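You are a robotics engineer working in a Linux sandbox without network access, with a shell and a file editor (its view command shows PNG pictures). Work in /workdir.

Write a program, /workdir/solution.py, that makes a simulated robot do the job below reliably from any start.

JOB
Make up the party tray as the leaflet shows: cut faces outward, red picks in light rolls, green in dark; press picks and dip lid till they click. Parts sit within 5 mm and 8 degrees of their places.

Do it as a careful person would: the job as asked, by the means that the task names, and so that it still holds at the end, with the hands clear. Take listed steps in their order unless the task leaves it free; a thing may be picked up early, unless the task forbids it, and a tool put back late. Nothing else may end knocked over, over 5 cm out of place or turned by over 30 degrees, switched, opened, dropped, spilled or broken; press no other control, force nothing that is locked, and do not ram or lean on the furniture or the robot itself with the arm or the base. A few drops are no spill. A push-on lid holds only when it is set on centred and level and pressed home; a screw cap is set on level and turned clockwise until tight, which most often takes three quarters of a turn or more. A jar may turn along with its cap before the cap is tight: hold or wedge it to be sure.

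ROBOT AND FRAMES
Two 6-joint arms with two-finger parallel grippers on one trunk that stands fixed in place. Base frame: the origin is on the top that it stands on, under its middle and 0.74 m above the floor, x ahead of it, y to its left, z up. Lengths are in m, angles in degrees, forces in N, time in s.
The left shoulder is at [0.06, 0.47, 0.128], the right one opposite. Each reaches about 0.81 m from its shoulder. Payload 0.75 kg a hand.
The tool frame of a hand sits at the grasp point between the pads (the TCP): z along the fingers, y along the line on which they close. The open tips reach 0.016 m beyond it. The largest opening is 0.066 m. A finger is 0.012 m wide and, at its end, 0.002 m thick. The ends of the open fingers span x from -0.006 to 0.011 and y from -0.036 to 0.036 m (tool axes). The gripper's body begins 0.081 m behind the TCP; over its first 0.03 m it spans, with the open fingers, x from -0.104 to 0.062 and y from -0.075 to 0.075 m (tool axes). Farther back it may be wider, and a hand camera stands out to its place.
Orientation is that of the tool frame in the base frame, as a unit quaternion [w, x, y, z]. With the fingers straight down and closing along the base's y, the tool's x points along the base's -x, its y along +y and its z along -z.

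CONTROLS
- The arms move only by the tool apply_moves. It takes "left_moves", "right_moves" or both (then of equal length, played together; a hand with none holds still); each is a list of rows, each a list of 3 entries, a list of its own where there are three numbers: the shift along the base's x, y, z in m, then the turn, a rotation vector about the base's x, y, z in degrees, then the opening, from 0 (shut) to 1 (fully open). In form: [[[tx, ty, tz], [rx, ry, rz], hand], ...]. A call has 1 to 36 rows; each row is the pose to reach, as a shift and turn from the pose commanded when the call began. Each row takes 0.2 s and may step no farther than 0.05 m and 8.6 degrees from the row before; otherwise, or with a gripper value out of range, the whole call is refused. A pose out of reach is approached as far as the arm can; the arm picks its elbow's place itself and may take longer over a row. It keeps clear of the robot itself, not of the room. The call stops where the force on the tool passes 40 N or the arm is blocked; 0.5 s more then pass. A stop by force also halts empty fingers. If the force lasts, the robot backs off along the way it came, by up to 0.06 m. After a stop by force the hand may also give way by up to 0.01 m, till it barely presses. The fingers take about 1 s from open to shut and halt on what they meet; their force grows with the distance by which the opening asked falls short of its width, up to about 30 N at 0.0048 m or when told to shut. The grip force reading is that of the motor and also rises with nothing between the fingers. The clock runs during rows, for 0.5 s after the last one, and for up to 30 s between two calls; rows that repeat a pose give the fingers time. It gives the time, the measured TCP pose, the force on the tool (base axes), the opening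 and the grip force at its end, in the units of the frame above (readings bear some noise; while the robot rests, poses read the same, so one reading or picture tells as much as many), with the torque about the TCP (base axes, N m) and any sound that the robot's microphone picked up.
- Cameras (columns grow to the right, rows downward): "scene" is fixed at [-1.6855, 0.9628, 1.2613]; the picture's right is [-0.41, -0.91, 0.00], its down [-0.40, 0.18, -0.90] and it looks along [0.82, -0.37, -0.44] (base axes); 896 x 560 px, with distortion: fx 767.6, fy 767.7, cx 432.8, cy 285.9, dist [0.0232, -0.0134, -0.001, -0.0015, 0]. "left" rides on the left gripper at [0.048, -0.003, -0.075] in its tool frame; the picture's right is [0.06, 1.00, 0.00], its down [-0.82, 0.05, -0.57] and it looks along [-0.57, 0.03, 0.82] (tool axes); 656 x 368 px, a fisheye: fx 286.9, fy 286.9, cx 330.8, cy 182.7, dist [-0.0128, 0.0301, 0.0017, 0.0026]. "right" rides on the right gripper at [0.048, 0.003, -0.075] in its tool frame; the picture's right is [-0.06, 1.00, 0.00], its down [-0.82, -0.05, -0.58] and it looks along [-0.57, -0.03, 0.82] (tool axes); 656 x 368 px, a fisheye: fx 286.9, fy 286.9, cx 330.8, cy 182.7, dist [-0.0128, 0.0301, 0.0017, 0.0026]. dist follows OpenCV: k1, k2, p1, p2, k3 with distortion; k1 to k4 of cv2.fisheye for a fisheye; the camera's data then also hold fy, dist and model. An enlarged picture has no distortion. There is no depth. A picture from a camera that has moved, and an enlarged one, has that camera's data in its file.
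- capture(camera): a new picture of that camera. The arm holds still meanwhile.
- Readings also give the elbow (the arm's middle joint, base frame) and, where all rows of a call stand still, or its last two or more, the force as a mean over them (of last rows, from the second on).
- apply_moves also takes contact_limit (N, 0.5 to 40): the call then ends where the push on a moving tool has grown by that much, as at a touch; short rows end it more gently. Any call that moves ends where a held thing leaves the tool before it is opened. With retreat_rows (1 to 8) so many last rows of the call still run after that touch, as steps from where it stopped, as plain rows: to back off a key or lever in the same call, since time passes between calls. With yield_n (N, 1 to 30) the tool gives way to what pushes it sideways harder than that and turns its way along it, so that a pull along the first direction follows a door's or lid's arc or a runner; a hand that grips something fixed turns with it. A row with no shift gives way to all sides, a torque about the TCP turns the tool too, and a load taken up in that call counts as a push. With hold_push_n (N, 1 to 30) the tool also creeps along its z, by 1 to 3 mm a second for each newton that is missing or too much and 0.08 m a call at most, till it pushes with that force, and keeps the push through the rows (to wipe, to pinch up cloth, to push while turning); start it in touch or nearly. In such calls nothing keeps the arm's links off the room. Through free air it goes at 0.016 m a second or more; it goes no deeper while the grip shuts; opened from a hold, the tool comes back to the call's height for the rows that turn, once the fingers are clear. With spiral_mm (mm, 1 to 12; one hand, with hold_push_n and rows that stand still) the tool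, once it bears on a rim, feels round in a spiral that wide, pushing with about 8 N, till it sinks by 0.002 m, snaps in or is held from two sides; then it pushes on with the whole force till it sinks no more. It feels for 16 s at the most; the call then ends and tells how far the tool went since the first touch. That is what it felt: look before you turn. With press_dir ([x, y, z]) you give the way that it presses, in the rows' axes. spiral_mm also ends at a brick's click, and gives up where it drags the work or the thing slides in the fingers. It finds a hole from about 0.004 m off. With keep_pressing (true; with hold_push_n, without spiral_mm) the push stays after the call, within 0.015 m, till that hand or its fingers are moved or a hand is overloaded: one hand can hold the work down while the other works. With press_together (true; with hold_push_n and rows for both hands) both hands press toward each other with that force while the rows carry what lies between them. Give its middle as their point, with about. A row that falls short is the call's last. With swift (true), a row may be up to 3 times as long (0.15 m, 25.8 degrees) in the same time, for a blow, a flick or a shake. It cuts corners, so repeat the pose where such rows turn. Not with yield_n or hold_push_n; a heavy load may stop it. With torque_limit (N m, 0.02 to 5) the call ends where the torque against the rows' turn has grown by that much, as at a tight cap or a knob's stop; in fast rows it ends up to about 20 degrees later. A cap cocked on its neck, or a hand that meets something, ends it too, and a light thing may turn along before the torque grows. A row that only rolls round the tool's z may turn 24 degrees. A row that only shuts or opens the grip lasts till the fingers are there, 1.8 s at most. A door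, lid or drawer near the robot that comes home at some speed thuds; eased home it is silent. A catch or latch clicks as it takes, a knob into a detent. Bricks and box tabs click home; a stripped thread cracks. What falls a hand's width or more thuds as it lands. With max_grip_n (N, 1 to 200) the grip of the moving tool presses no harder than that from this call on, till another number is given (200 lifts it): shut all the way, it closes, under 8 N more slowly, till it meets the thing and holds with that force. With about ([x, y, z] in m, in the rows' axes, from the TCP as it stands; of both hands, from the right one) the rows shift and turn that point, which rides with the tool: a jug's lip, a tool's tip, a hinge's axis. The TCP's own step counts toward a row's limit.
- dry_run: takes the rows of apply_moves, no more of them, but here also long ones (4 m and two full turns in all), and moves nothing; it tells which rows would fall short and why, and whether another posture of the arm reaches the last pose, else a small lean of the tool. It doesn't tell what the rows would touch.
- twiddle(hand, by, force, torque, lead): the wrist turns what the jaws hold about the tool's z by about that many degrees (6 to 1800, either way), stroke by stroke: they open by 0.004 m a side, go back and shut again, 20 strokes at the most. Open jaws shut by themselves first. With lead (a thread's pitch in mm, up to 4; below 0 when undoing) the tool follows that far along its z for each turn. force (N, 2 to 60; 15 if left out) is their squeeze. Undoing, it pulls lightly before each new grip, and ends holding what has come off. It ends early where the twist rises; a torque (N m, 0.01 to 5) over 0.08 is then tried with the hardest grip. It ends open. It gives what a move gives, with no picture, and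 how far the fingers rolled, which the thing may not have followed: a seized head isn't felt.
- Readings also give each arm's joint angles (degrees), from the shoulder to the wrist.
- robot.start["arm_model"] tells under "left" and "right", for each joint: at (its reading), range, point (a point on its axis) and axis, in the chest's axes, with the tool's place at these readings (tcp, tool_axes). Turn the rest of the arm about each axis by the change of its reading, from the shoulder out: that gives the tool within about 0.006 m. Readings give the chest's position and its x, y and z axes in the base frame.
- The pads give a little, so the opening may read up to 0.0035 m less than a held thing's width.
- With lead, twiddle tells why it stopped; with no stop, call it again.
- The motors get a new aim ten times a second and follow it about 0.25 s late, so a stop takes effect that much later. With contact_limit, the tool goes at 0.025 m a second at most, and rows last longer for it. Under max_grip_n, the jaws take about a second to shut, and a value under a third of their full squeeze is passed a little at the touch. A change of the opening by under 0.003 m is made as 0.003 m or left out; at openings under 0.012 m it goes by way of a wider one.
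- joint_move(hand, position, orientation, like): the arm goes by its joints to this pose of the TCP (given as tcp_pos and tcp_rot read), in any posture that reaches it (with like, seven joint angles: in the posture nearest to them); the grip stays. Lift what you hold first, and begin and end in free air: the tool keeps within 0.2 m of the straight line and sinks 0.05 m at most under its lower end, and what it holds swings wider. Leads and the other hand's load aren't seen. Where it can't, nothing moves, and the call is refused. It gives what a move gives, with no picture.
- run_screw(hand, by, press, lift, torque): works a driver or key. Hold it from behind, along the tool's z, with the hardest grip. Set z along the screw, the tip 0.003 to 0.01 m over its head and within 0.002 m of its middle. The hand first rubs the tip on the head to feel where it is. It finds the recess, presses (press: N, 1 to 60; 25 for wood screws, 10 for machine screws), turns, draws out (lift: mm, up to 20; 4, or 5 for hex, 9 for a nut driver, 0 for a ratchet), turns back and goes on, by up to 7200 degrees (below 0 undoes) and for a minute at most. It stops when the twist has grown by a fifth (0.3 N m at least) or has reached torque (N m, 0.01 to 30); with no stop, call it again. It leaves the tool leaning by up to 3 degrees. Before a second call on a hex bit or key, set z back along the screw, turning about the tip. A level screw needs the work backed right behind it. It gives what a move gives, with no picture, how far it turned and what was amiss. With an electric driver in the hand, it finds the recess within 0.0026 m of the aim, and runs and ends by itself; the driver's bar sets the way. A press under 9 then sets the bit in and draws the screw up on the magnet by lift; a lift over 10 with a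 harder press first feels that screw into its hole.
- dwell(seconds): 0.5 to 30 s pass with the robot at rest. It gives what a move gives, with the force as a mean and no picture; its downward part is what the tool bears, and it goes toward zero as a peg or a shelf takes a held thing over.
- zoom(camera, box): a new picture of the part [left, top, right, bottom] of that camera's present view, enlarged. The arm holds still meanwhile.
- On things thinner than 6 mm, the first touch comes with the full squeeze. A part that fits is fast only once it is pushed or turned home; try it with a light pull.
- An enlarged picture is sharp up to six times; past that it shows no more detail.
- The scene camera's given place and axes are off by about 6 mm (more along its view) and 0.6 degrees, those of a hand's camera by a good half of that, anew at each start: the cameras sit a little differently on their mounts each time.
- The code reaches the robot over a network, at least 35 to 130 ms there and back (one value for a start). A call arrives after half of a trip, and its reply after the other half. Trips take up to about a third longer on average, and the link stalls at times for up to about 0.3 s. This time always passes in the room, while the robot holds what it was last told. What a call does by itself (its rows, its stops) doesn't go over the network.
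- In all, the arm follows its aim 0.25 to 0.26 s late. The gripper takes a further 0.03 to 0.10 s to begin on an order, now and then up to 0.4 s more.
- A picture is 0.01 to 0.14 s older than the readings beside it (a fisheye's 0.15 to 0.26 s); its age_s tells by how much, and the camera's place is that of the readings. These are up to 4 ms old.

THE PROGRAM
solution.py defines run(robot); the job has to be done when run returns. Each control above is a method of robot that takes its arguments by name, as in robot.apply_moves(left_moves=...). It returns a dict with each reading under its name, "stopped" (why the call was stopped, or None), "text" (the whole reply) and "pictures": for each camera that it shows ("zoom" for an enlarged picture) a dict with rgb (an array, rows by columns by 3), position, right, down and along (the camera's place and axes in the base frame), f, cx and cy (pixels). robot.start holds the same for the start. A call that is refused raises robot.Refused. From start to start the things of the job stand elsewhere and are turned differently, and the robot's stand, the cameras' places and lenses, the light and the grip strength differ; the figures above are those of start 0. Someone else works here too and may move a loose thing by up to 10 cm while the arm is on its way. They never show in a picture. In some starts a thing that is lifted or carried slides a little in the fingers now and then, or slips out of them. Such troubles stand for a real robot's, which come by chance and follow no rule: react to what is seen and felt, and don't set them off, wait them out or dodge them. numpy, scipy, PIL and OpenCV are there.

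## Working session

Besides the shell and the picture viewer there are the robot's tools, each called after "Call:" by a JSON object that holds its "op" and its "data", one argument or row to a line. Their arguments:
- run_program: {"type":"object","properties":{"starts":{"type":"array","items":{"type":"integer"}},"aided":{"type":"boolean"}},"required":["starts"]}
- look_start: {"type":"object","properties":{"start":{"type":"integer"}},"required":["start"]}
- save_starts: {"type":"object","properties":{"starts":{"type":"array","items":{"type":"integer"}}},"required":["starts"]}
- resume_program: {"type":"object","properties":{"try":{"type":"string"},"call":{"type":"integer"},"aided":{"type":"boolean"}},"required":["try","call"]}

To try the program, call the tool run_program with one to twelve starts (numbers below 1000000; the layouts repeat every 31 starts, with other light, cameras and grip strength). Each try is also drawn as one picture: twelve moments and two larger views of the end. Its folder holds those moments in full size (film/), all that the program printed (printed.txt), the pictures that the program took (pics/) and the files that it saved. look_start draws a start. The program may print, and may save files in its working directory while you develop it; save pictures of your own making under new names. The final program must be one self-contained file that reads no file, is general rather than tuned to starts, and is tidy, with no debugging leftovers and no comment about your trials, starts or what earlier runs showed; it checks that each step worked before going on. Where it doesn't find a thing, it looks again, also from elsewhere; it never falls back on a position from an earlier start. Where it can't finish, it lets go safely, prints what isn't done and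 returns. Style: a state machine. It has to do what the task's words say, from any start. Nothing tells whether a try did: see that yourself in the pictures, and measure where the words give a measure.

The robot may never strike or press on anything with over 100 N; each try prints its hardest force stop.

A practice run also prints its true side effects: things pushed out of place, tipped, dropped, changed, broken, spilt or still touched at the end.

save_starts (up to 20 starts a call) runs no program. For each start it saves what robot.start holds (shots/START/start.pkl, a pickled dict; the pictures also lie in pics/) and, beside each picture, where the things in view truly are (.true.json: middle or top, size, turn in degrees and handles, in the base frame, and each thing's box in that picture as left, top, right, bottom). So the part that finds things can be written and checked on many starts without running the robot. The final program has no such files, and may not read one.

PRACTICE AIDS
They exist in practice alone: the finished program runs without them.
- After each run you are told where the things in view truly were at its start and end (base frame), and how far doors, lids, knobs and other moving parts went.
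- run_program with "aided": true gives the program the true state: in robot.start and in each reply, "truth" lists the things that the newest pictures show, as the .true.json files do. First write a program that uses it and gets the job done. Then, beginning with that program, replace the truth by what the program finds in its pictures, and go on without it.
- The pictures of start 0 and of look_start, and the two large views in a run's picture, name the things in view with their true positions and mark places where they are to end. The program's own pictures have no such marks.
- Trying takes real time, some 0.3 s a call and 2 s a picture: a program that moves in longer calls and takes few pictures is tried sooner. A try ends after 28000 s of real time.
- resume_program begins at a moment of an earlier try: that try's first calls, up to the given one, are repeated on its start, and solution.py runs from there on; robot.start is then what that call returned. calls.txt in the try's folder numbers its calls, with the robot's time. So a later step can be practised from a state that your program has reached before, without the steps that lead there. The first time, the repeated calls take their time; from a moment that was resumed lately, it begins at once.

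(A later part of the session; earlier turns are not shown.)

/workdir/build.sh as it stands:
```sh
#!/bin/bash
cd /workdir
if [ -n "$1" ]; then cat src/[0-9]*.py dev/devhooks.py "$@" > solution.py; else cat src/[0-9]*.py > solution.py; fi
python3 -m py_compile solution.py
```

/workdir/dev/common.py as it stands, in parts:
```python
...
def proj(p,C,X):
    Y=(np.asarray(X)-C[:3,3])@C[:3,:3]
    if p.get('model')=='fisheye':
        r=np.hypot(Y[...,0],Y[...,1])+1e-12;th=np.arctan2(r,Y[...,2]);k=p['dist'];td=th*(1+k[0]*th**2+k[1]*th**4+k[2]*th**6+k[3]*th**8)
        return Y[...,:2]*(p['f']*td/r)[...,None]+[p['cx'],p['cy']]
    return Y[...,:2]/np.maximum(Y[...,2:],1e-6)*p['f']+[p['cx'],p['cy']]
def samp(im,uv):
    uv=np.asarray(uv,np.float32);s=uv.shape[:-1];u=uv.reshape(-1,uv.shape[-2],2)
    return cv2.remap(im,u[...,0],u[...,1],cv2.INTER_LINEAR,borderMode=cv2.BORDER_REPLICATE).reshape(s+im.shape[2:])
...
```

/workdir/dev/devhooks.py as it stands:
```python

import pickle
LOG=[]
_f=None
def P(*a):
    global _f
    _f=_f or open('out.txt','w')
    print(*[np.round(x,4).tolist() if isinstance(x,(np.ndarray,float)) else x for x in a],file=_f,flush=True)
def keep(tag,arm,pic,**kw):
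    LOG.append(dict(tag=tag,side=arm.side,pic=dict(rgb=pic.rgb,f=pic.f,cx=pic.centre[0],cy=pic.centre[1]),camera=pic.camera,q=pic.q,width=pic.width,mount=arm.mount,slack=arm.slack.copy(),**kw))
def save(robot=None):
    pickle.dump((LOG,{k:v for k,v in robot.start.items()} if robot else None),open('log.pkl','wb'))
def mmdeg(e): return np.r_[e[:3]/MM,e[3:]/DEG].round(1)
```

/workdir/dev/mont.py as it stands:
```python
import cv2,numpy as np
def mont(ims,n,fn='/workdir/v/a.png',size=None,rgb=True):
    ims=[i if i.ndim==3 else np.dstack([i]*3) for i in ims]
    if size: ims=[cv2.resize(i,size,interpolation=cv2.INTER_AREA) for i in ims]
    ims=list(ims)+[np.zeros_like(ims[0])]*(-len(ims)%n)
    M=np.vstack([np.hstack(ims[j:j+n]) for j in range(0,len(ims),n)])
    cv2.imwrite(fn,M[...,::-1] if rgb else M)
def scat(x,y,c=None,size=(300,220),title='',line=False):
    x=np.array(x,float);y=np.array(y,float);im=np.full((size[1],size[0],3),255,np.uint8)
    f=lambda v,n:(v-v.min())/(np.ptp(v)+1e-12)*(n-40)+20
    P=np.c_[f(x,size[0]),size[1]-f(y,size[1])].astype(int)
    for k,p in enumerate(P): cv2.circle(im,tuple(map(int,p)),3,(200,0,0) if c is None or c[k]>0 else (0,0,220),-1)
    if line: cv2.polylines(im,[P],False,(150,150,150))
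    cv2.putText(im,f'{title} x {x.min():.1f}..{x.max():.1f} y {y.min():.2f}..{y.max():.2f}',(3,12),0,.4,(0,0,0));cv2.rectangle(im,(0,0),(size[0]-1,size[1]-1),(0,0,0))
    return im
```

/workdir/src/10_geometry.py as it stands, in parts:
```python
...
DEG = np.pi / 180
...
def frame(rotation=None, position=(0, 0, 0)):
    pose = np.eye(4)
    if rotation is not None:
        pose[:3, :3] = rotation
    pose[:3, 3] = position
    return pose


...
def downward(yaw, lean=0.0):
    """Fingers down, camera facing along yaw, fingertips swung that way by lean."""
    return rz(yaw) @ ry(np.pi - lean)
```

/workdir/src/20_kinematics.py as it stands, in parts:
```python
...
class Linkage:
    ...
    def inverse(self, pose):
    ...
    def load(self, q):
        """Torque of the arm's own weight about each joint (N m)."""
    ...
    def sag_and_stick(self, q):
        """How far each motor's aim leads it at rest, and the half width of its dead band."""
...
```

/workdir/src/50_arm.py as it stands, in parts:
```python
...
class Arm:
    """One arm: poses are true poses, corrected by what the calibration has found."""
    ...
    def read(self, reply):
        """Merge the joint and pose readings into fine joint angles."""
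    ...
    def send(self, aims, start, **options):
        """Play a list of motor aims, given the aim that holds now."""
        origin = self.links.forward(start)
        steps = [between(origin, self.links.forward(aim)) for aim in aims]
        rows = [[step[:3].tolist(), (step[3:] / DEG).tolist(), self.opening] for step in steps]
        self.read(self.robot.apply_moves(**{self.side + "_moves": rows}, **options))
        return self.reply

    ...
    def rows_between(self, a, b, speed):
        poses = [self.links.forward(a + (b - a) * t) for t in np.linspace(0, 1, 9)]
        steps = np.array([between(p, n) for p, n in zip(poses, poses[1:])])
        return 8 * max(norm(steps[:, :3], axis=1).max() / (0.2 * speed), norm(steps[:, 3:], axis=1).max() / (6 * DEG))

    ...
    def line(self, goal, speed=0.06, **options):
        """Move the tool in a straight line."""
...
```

View /workdir/v/a.png

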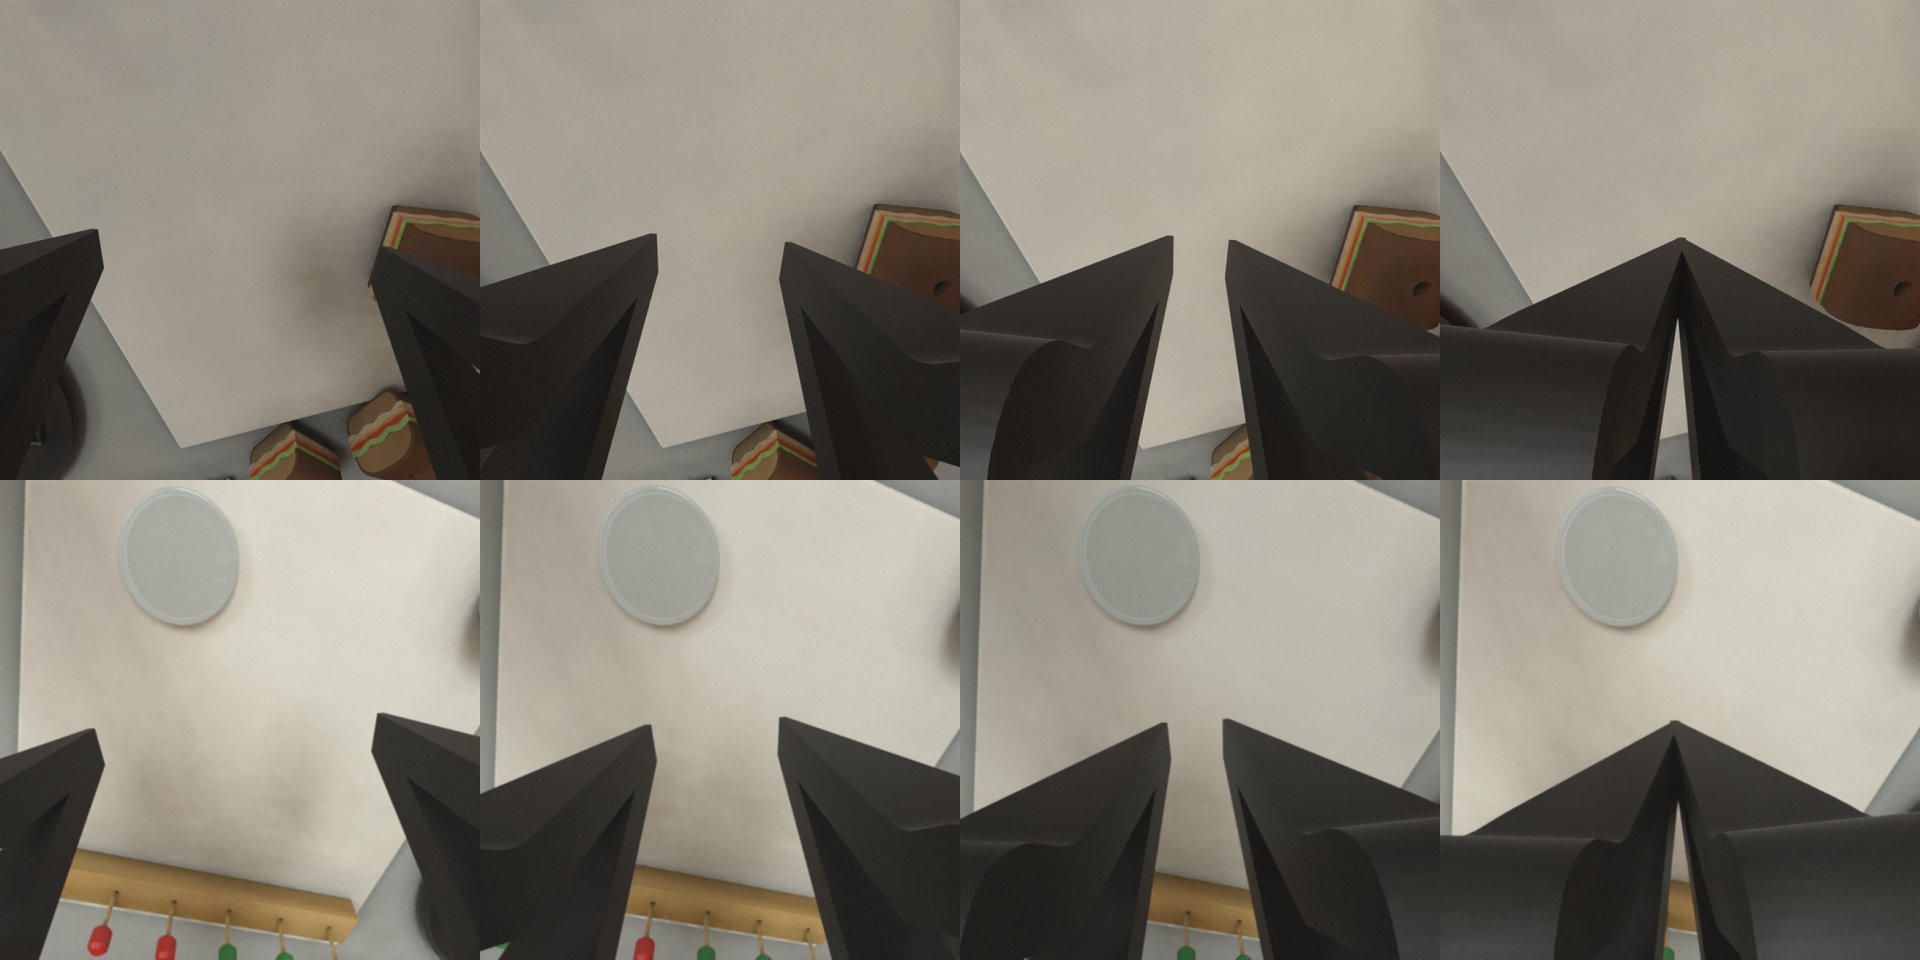

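View /workdir/v/b.png

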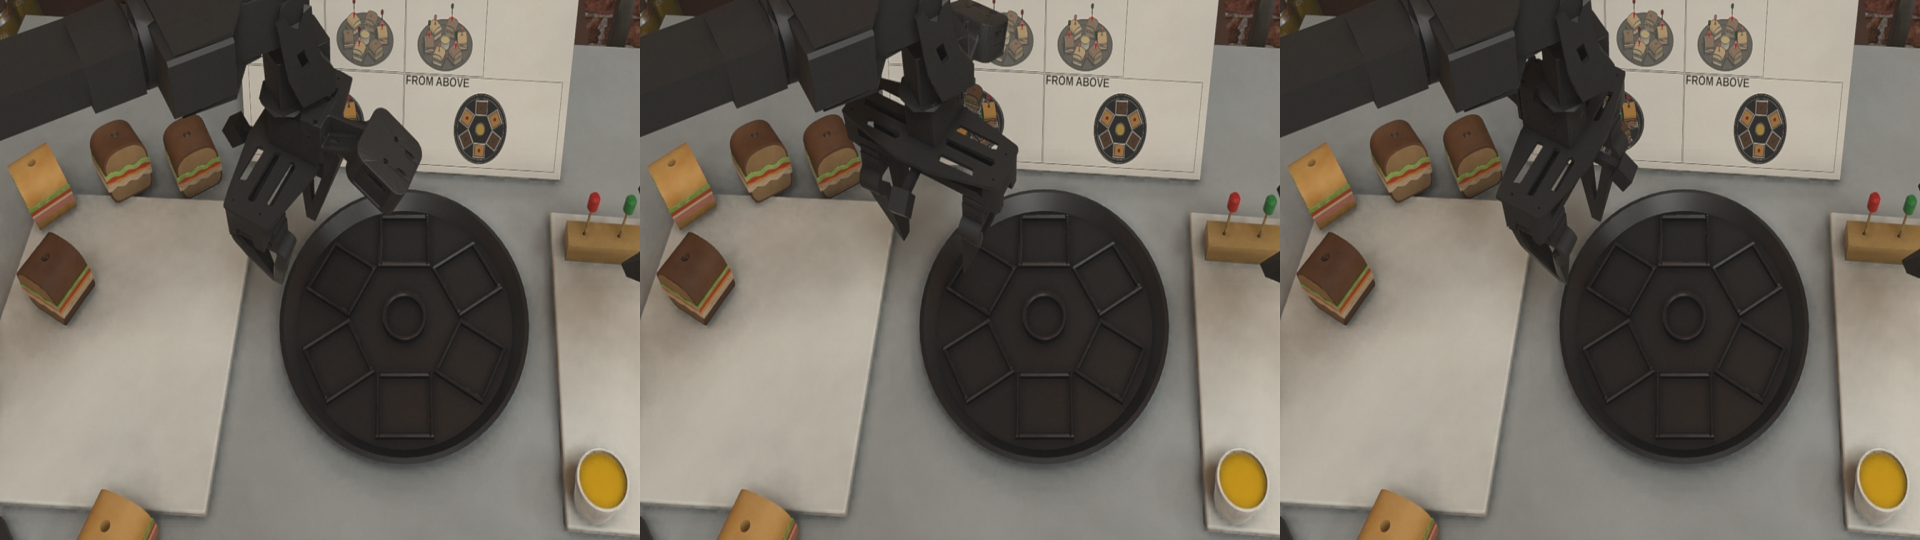

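View /workdir/v/lay.png

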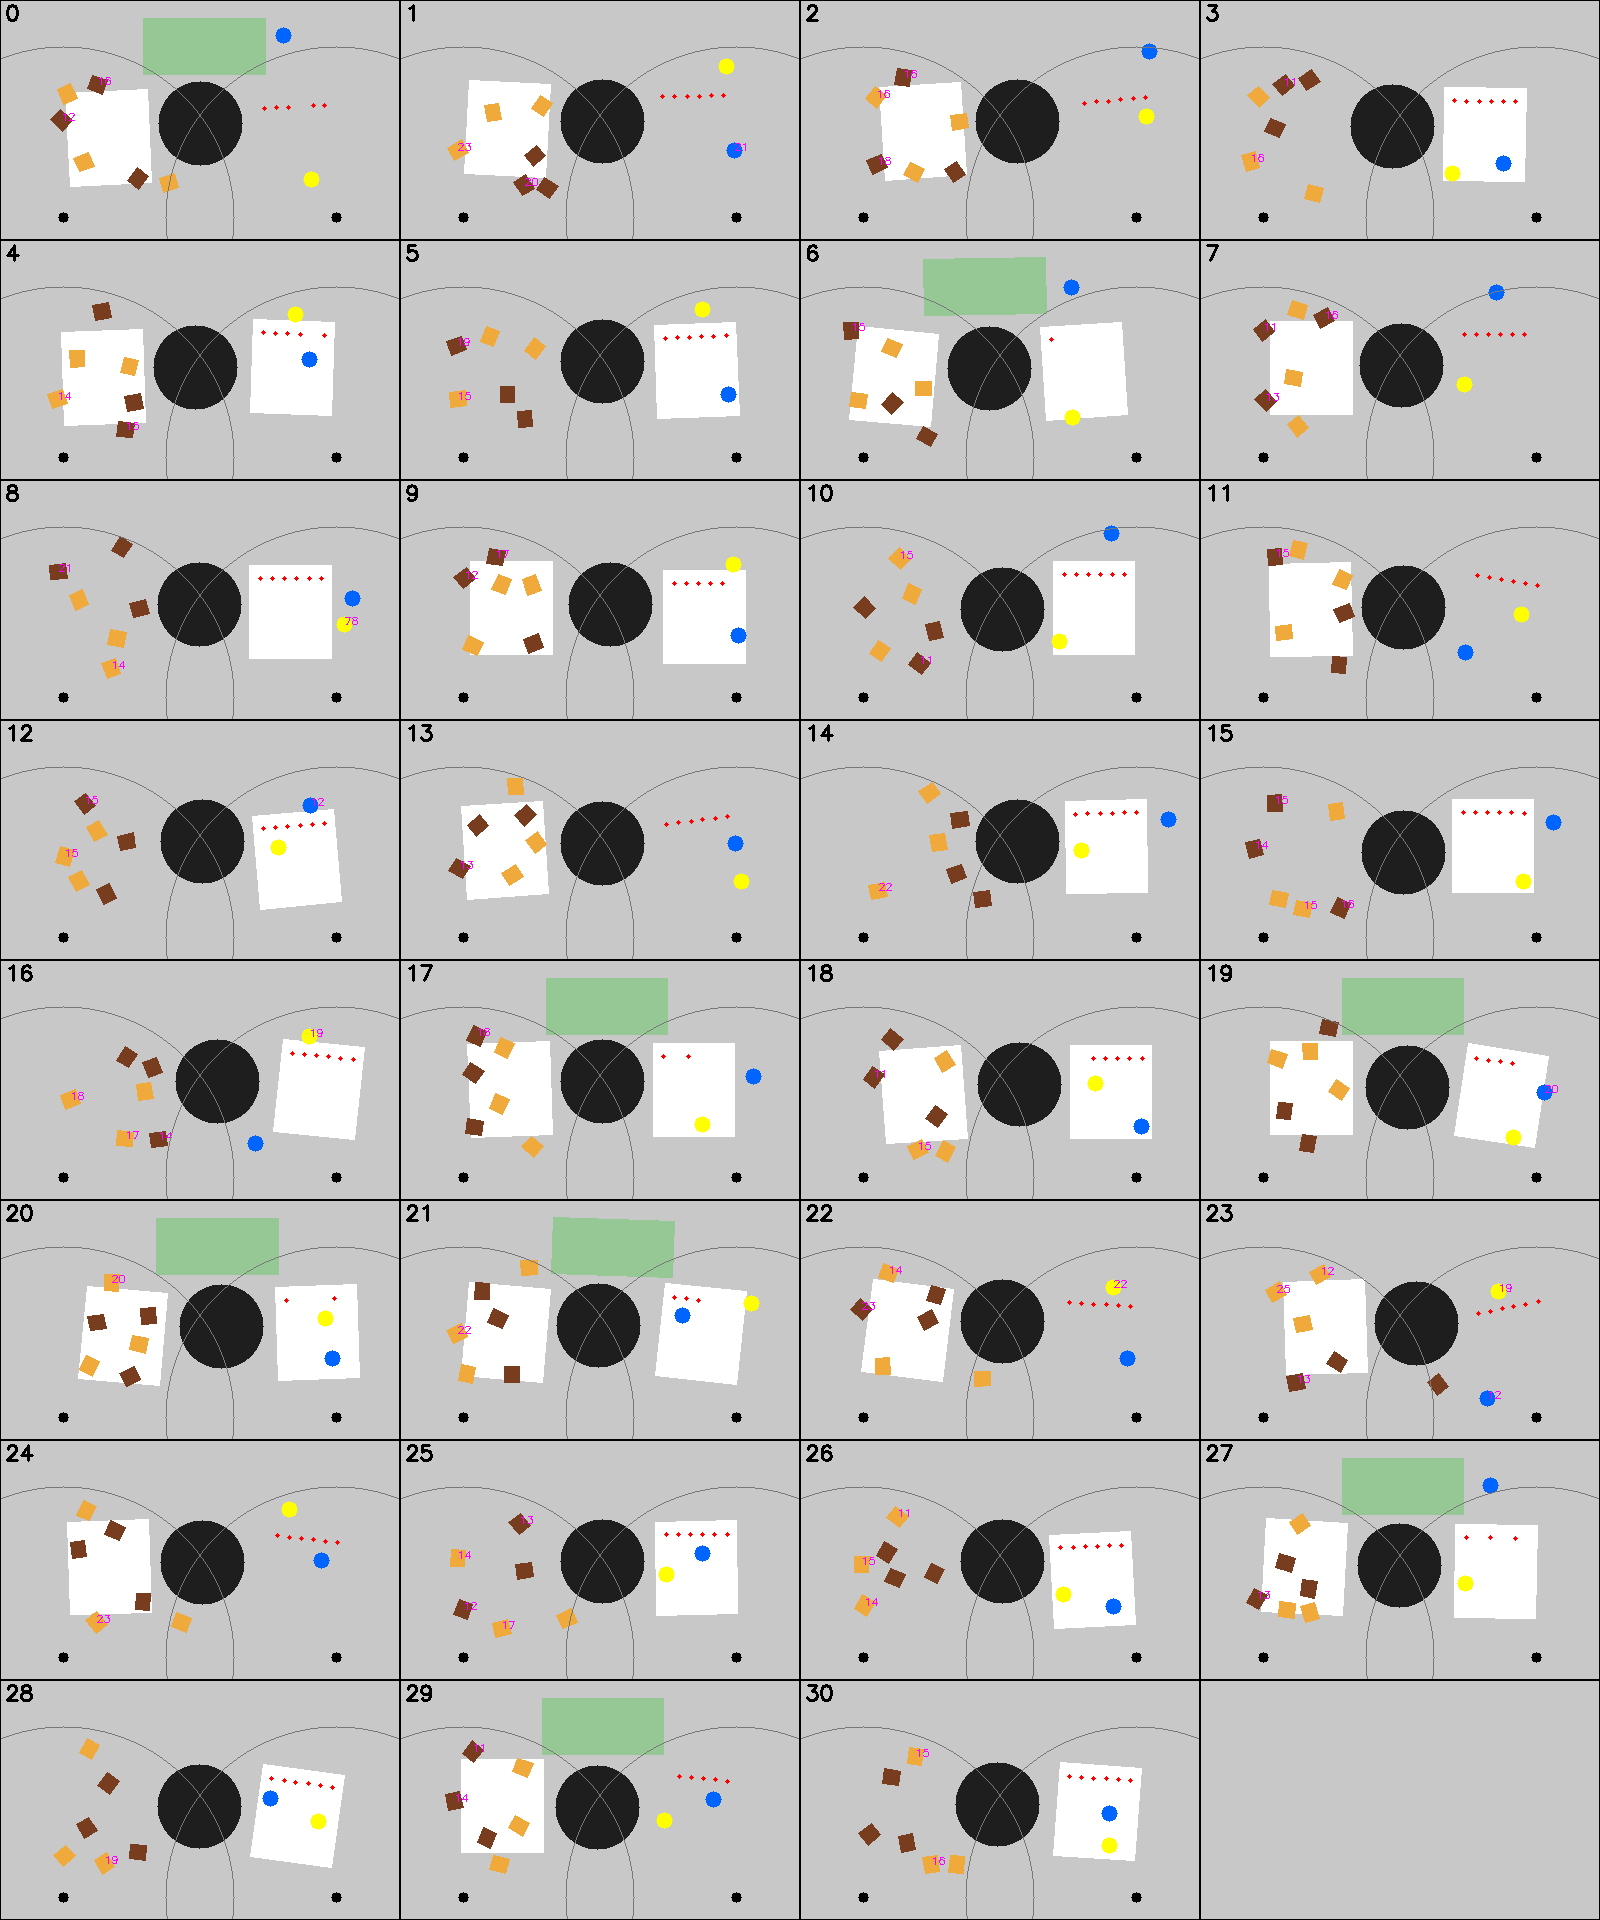

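```bash
cd /workdir && head -c 2500 runs/010_start3/calls.txt; echo; wc runs/010_start3/calls.txt; ls runs; ls dev; cat dev/e5.py 2>/dev/null | head -60
```

```text
1 3.8 s apply_moves
2 5.0 s apply_moves
3 8.6 s apply_moves
4 11.0 s apply_moves
5 12.2 s apply_moves
6 12.6 s zoom
7 14.2 s apply_moves
8 14.5 s zoom
9 16.0 s apply_moves
10 16.3 s zoom
11 17.7 s apply_moves
12 18.1 s zoom
13 20.1 s apply_moves
14 24.9 s apply_moves
15 25.3 s zoom
16 26.9 s apply_moves
17 28.5 s apply_moves
18 30.1 s apply_moves
19 31.7 s apply_moves
20 33.3 s apply_moves
21 35.0 s apply_moves
22 36.6 s apply_moves
23 38.2 s apply_moves
24 39.8 s apply_moves
25 41.8 s apply_moves
26 45.8 s apply_moves
27 46.2 s zoom
28 47.8 s apply_moves
29 49.4 s apply_moves
30 51.0 s apply_moves
31 52.6 s apply_moves
32 54.2 s apply_moves
33 55.8 s apply_moves
34 57.4 s apply_moves
35 59.0 s apply_moves
36 60.6 s apply_moves
37 62.2 s apply_moves
38 65.6 s apply_moves
39 65.9 s zoom
40 67.6 s apply_moves
41 69.2 s apply_moves
42 70.8 s apply_moves
43 72.4 s apply_moves
44 74.0 s apply_moves
45 75.6 s apply_moves
46 77.2 s apply_moves
47 79.0 s apply_moves
48 81.7 s apply_moves
49 82.1 s zoom
50 83.7 s apply_moves
51 85.3 s apply_moves
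52 89.3 s apply_moves
53 89.7 s zoom
54 91.3 s apply_moves
55 92.9 s apply_moves
56 94.5 s apply_moves
57 96.1 s apply_moves
58 97.7 s apply_moves
59 99.3 s apply_moves
60 101.0 s apply_moves
61 104.0 s apply_moves
62 104.3 s zoom
63 106.0 s apply_moves
64 107.5 s apply_moves
65 109.2 s apply_moves
66 111.0 s apply_moves
67 114.0 s apply_moves
68 114.3 s zoom
69 116.0 s apply_moves
70 117.5 s apply_moves
71 119.2 s apply_moves
72 120.8 s apply_moves
73 122.4 s apply_moves
74 124.0 s apply_moves
75 125.6 s apply_moves
76 127.2 s apply_moves
77 128.8 s apply_moves
78 130.6 s apply_moves
79 134.4 s apply_moves
80 134.8 s zoom
81 136.4 s apply_moves
82 138.1 s apply_moves
83 139.7 s apply_moves
84 141.3 s apply_moves
85 144.1 s apply_moves
86 144.4 s zoom
87 146.0 s apply_moves
88 147.7 s apply_moves
89 149.3 s apply_moves
90 150.9 s apply_moves
91 152.5 s apply_moves
92 154.1 s apply_moves
93 158.7 s apply_moves
94 159.1 s zoom
95 160.7 s apply_moves
96 162.3 s apply_moves
97 165.1 s apply_moves
98 165.5 s zoom
99 167.1 s apply_moves
100 168.7 s apply_moves
101 170.3 s apply_moves
102 171.9 s apply_moves
103 173.5 s apply_moves
104 175.3 s apply_moves
105 178.5 s apply_moves
106 178.9 s zoom
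107 180.5 s apply_moves
108 182.1 s apply_moves
109 183.7 s apply_moves
110 185.3 s apply_moves
111 188.8 s apply_moves
112 189.1 s zoom
113 190.8 s apply_moves
114 192.4 s apply_moves
115 194.0 s apply_moves
116 195.6 s apply_moves
117 1
 310 1240 6969 runs/010_start3/calls.txt
003_start2
004_start2
005_start3
006_start3
007_start1
007_start3
008_start5
009_start36
009_start5
010_start3
base0.py
cal.py
cal2.py
common.py
devhooks.py
e1.py
e2.py
e3.py
e4.py
e5.py
e6.py
kin0.py
mont.py
pf.pkl
plat.py
t1.py
def run(robot):
    rng=np.random.default_rng(1)
    for side,s in(('left',1),('right',-1)):
        A=JArm(robot,side)
        A.sync(T(orient(-40*s),[.33,.25*s,.22]))
        for ci,(p,yaw,tilt) in enumerate([([.33,.25,.2],-40,0),([.36,.06,.15],-100,0),([.42,-.03,.16],-55,35),([.5,.25,.15],20,20),([.22,.42,.17],-20,0),([.3,.3,.17],60,0)]):
            q=ik(side,T(orient(yaw*s,tilt),np.array(p)*[1,s,1]))
            A.jgo(q);sg=np.ones(6)
            for k in range(10):
                sg=np.where(rng.uniform(size=6)<.6,-sg,sg);d=A.cmd-q;sg=np.where(abs(d)>np.radians([1,1.5,1.5,2,2,2]),-np.sign(d),sg)
                q0=qfine(side,A.r)
                A.jgo(A.cmd+sg*np.radians([1,2.5,2,1.5,1.5,1.5])*rng.uniform(.8,1.2,6),hold=1,n=6)
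                LOG.append(dict(side=side,ci=ci,k=k,cmd=A.cmd,q0=q0,q=qfine(side,A.r),F=np.r_[A.r[side+'_force'],A.r[side+'_wrist_torque']],t=A.r['clock'],st=A.r['stopped']))
    save()
```

```bash
cd /workdir && cat > dev/e7.py <<'E'
def run(robot):
    A=Arm(robot,'left');K=A.links
    cmd=[A.q.copy()]
    def go(aims):
        A.send(aims,cmd[0]);cmd[0]=aims[-1].copy()
    def big(q):
        n=int(A.rows_between(cmd[0],q,.12))+4
        go([cmd[0]+(q-cmd[0])*t for t in np.linspace(0,1,n+1)[1:]])
    for ci,(p,yaw,lean) in enumerate([([.33,.25,.2],-40,0),([.42,-.03,.16],-55,35)]):
        q=K.inverse(frame(downward(yaw*DEG,lean*DEG),p));big(q)
        for s in [1]*16+[-1]*22+[1]*22:
            go([cmd[0]+s*.1*DEG]*2)
            LOG.append(dict(ci=ci,tag='stair',cmd=cmd[0],q=A.q))
        rng=np.random.default_rng(0)
        for k in range(14):
            c=q+rng.uniform(-1,1,6)*.7*DEG
            st=K.sag_and_stick(c)[1]
            go([c+st*a*(-1)**j for j,a in enumerate(np.linspace(2.2,.6,10)) for _ in range(2)]+[c])
            LOG.append(dict(ci=ci,tag='dither',cmd=cmd[0],q=A.q))
    save(robot)
E
./build.sh dev/e7.py
```

```text
(no output)
```

Call:
{"op": "run_program", "data": {
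  "starts": [3]
}}

```text
start 3: the program crashed; ended at 195 s after 137 calls; force stops 0; side effects: none; picture: runs/011_start3/film.png
truly, at the start (base frame, m): party platter middle [0.373, 0.026, 0.008], turned -86.0 degrees; ham hoagie portion middle [0.253, 0.515, 0.035], turned -163.0 degrees; turkey hoagie portion middle [0.369, 0.432, 0.038], turned -113.0 degrees; ham hoagie portion middle [0.476, 0.487, 0.038], turned 43.0 degrees; turkey hoagie portion middle [0.517, 0.401, 0.034], turned 131.0 degrees; ham hoagie portion middle [0.143, 0.296, 0.028], turned 74.0 degrees; turkey hoagie portion middle [0.534, 0.313, 0.028], turned -56.0 degrees; honey mustard dip middle [0.211, -0.18, 0.03], turned 39.0 degrees; bead pick middle [0.463, -0.189, 0.046], turned -91.0 degrees; bead pick middle [0.462, -0.231, 0.046], turned -91.0 degrees; bead pick middle [0.461, -0.315, 0.046], turned -91.0 degrees; bead pick middle [0.462, -0.273, 0.046], turned -91.0 degrees; bead pick middle [0.461, -0.357, 0.046], turned -91.0 degrees; bead pick middle [0.461, -0.399, 0.046], turned -91.0 degrees; dip lid middle [0.248, -0.357, 0.015], turned 59.0 degrees; cutting board middle [0.346, -0.292, 0.016], turned -91.0 degrees
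truly, at the end (base frame, m): party platter middle [0.373, 0.026, 0.008], turned -86.0 degrees; ham hoagie portion middle [0.253, 0.515, 0.035], turned -163.0 degrees; turkey hoagie portion middle [0.369, 0.432, 0.038], turned -113.0 degrees; ham hoagie portion middle [0.476, 0.487, 0.038], turned 43.0 degrees; turkey hoagie portion middle [0.517, 0.401, 0.034], turned 131.0 degrees; ham hoagie portion middle [0.143, 0.296, 0.028], turned 74.0 degrees; turkey hoagie portion middle [0.534, 0.313, 0.028], turned -56.0 degrees; honey mustard dip middle [0.211, -0.18, 0.03], turned 39.0 degrees; bead pick middle [0.463, -0.189, 0.046], turned -91.0 degrees; bead pick middle [0.462, -0.231, 0.046], turned -91.0 degrees; bead pick middle [0.461, -0.315, 0.046], turned -91.0 degrees; bead pick middle [0.462, -0.273, 0.046], turned -91.0 degrees; bead pick middle [0.461, -0.357, 0.046], turned -91.0 degrees; bead pick middle [0.461, -0.399, 0.046], turned -91.0 degrees; dip lid middle [0.248, -0.357, 0.015], turned 59.0 degrees; leaflet middle [0.65, 0.04, 0.133], turned -90.0 degrees
Traceback (most recent call last):
  File "solution.py", line 348, in run
    go([c+st*a*(-1)**j for j,a in enumerate(np.linspace(2.2,.6,10)) for _ in range(2)]+[c])
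    ~~^^^^^^^^^^^^^^^^^^^^^^^^^^^^^^^^^^^^^^^^^^^^^^^^^^^^^^^^^^^^^^^^^^^^^^^^^^^^^^^^^^^^^
  File "solution.py", line 335, in go
    A.send(aims,cmd[0]);cmd[0]=aims[-1].copy()
    ~~~~~~^^^^^^^^^^^^^
  File "solution.py", line 240, in send
    self.read(self.robot.apply_moves(**{self.side + "_moves": rows}, **options))
              ~~~~~~~~~~~~~~~~~~~~~~^^^^^^^^^^^^^^^^^^^^^^^^^^^^^^^^^^^^^^^^^^^
Refused: row 3 steps farther than a row can; nothing moved
```

```bash
cd /workdir && python3 - <<'E'
s=open('dev/e7.py').read()
s=s.replace("go([c+st*a*(-1)**j for j,a in enumerate(np.linspace(2.2,.6,10)) for _ in range(2)]+[c])","go([c+st*a*(-1)**j*m for j,a in enumerate(np.linspace(1.6,.6,10)) for m in (0,1,1)]+[c])")
open('dev/e7.py','w').write(s)
E
./build.sh dev/e7.py
```

```text
(no output)
```

Call:
{"op": "run_program", "data": {
  "starts": [3]
}}

```text
start 3: the program ran to its end; ended at 318 s after 150 calls; force stops 0; side effects: none; picture: runs/012_start3/film.png
truly, at the start (base frame, m): party platter middle [0.373, 0.026, 0.008], turned -86.0 degrees; ham hoagie portion middle [0.253, 0.515, 0.035], turned -163.0 degrees; turkey hoagie portion middle [0.369, 0.432, 0.038], turned -113.0 degrees; ham hoagie portion middle [0.476, 0.487, 0.038], turned 43.0 degrees; turkey hoagie portion middle [0.517, 0.401, 0.034], turned 131.0 degrees; ham hoagie portion middle [0.143, 0.296, 0.028], turned 74.0 degrees; turkey hoagie portion middle [0.534, 0.313, 0.028], turned -56.0 degrees; honey mustard dip middle [0.211, -0.18, 0.03], turned 39.0 degrees; bead pick middle [0.463, -0.189, 0.046], turned -91.0 degrees; bead pick middle [0.462, -0.231, 0.046], turned -91.0 degrees; bead pick middle [0.461, -0.315, 0.046], turned -91.0 degrees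; bead pick middle [0.462, -0.273, 0.046], turned -91.0 degrees; bead pick middle [0.461, -0.357, 0.046], turned -91.0 degrees; bead pick middle [0.461, -0.399, 0.046], turned -91.0 degrees; dip lid middle [0.248, -0.357, 0.015], turned 59.0 degrees; cutting board middle [0.346, -0.292, 0.016], turned -91.0 degrees
truly, at the end (base frame, m): party platter middle [0.373, 0.026, 0.008], turned -86.0 degrees; ham hoagie portion middle [0.253, 0.515, 0.035], turned -163.0 degrees; turkey hoagie portion middle [0.369, 0.432, 0.038], turned -113.0 degrees; ham hoagie portion middle [0.476, 0.487, 0.038], turned 43.0 degrees; turkey hoagie portion middle [0.517, 0.401, 0.034], turned 131.0 degrees; ham hoagie portion middle [0.143, 0.296, 0.028], turned 74.0 degrees; turkey hoagie portion middle [0.534, 0.313, 0.028], turned -56.0 degrees; honey mustard dip middle [0.211, -0.18, 0.03], turned 39.0 degrees; bead pick middle [0.463, -0.189, 0.046], turned -91.0 degrees; bead pick middle [0.462, -0.231, 0.046], turned -91.0 degrees; bead pick middle [0.461, -0.315, 0.046], turned -91.0 degrees; bead pick middle [0.462, -0.273, 0.046], turned -91.0 degrees; bead pick middle [0.461, -0.357, 0.046], turned -91.0 degrees; bead pick middle [0.461, -0.399, 0.046], turned -91.0 degrees; dip lid middle [0.248, -0.357, 0.015], turned 59.0 degrees; leaflet middle [0.65, 0.04, 0.133], turned -90.0 degrees
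```

```bash
cd /workdir/dev && cat > t1.py <<'E'
exec(open('/workdir/dev/common.py').read())
from mont import scat
LOG,st=pickle.load(open('../runs/012_start3/log.pkl','rb'))
ims=[]
for ci in(0,1):
    L=[l for l in LOG if l['ci']==ci and l['tag']=='stair']
    c=np.degrees([l['cmd'] for l in L]);q=np.degrees([l['q'] for l in L])
    for j in range(6): ims.append(scat(c[:,j]-c[0,j],q[:,j]-c[0,j],title=f'j{j+1}',line=True,size=(320,300)))
    L=[l for l in LOG if l['ci']==ci and l['tag']=='dither']
    d=np.degrees([l['cmd']-l['q'] for l in L]);print(d.mean(0),d.std(0))
mont(ims,6)
E
python3 t1.py
```

```text
[-0.527 -0.17   0.057  0.777 -0.333 -0.525] [0.062 0.103 0.108 0.079 0.104 0.138]
[-0.336 -0.615 -0.751  1.38   0.162 -1.088] [0.073 0.181 0.179 0.172 0.176 0.198]
```

View /workdir/v/a.png

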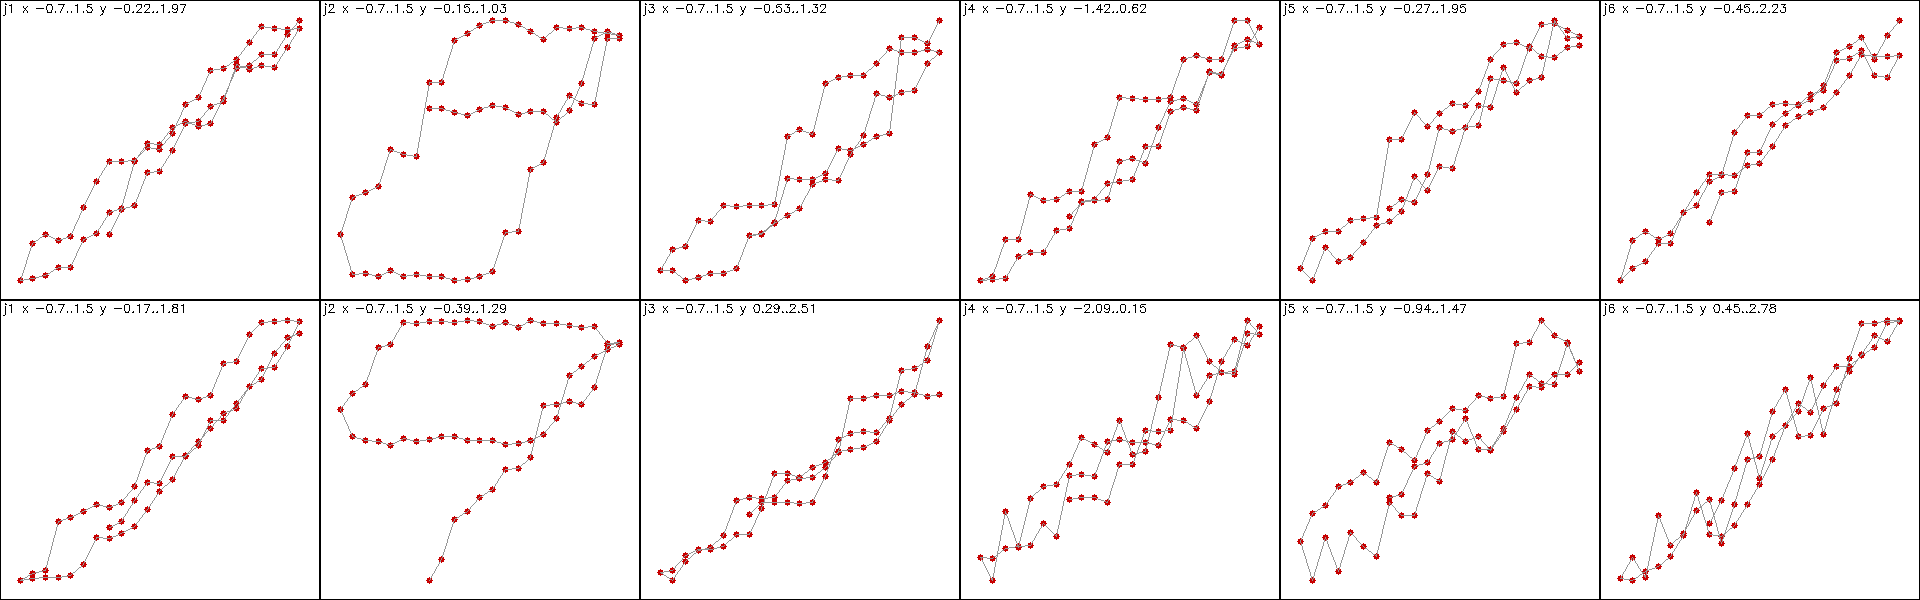

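```bash
cd /workdir/dev
cat > t1.py <<'E'
exec(open('/workdir/dev/common.py').read())
LOG,st=pickle.load(open('../runs/010_start3/log.pkl','rb'))
F=[l for l in LOG if l['tag']=='fing']
# wide view of inner planes: back-project onto y=+-w/2
ims=[]
for l in (F[0],F[4]):
  for s in(-1,1):
    p=l['pic'];xs=np.arange(-.06,.04,.0002);zs=np.arange(.03,-.09,-.0002)
    X,Z=np.meshgrid(xs,zs);Pt=np.stack([X,np.full_like(X,s*.033),Z],-1)
    im=samp(p['rgb'],proj(p,l['mount'],Pt));im=(255*(im/255.)**.5).astype(np.uint8)
    for x in np.arange(-.06,.04,.01): cv2.line(im,(int((x+.06)/.0002),0),(int((x+.06)/.0002),600),(255,0,0) if abs(x)<1e-6 else (0,120,255),1)
    for z in np.arange(.03,-.09,-.01): cv2.line(im,(0,int((.03-z)/.0002)),(600,int((.03-z)/.0002)),(255,0,0) if abs(z)<1e-6 else (0,120,255),1)
    ims.append(im)
mont(ims,4)
ims=[]
for l in (F[4],F[5],F[7]):
    im=(255*(l['pic']['rgb']/255.)**.5).astype(np.uint8);ims.append(im)
mont(ims,3,fn='/workdir/v/b.png')
E
python3 t1.py
```

```text
(no output)
```

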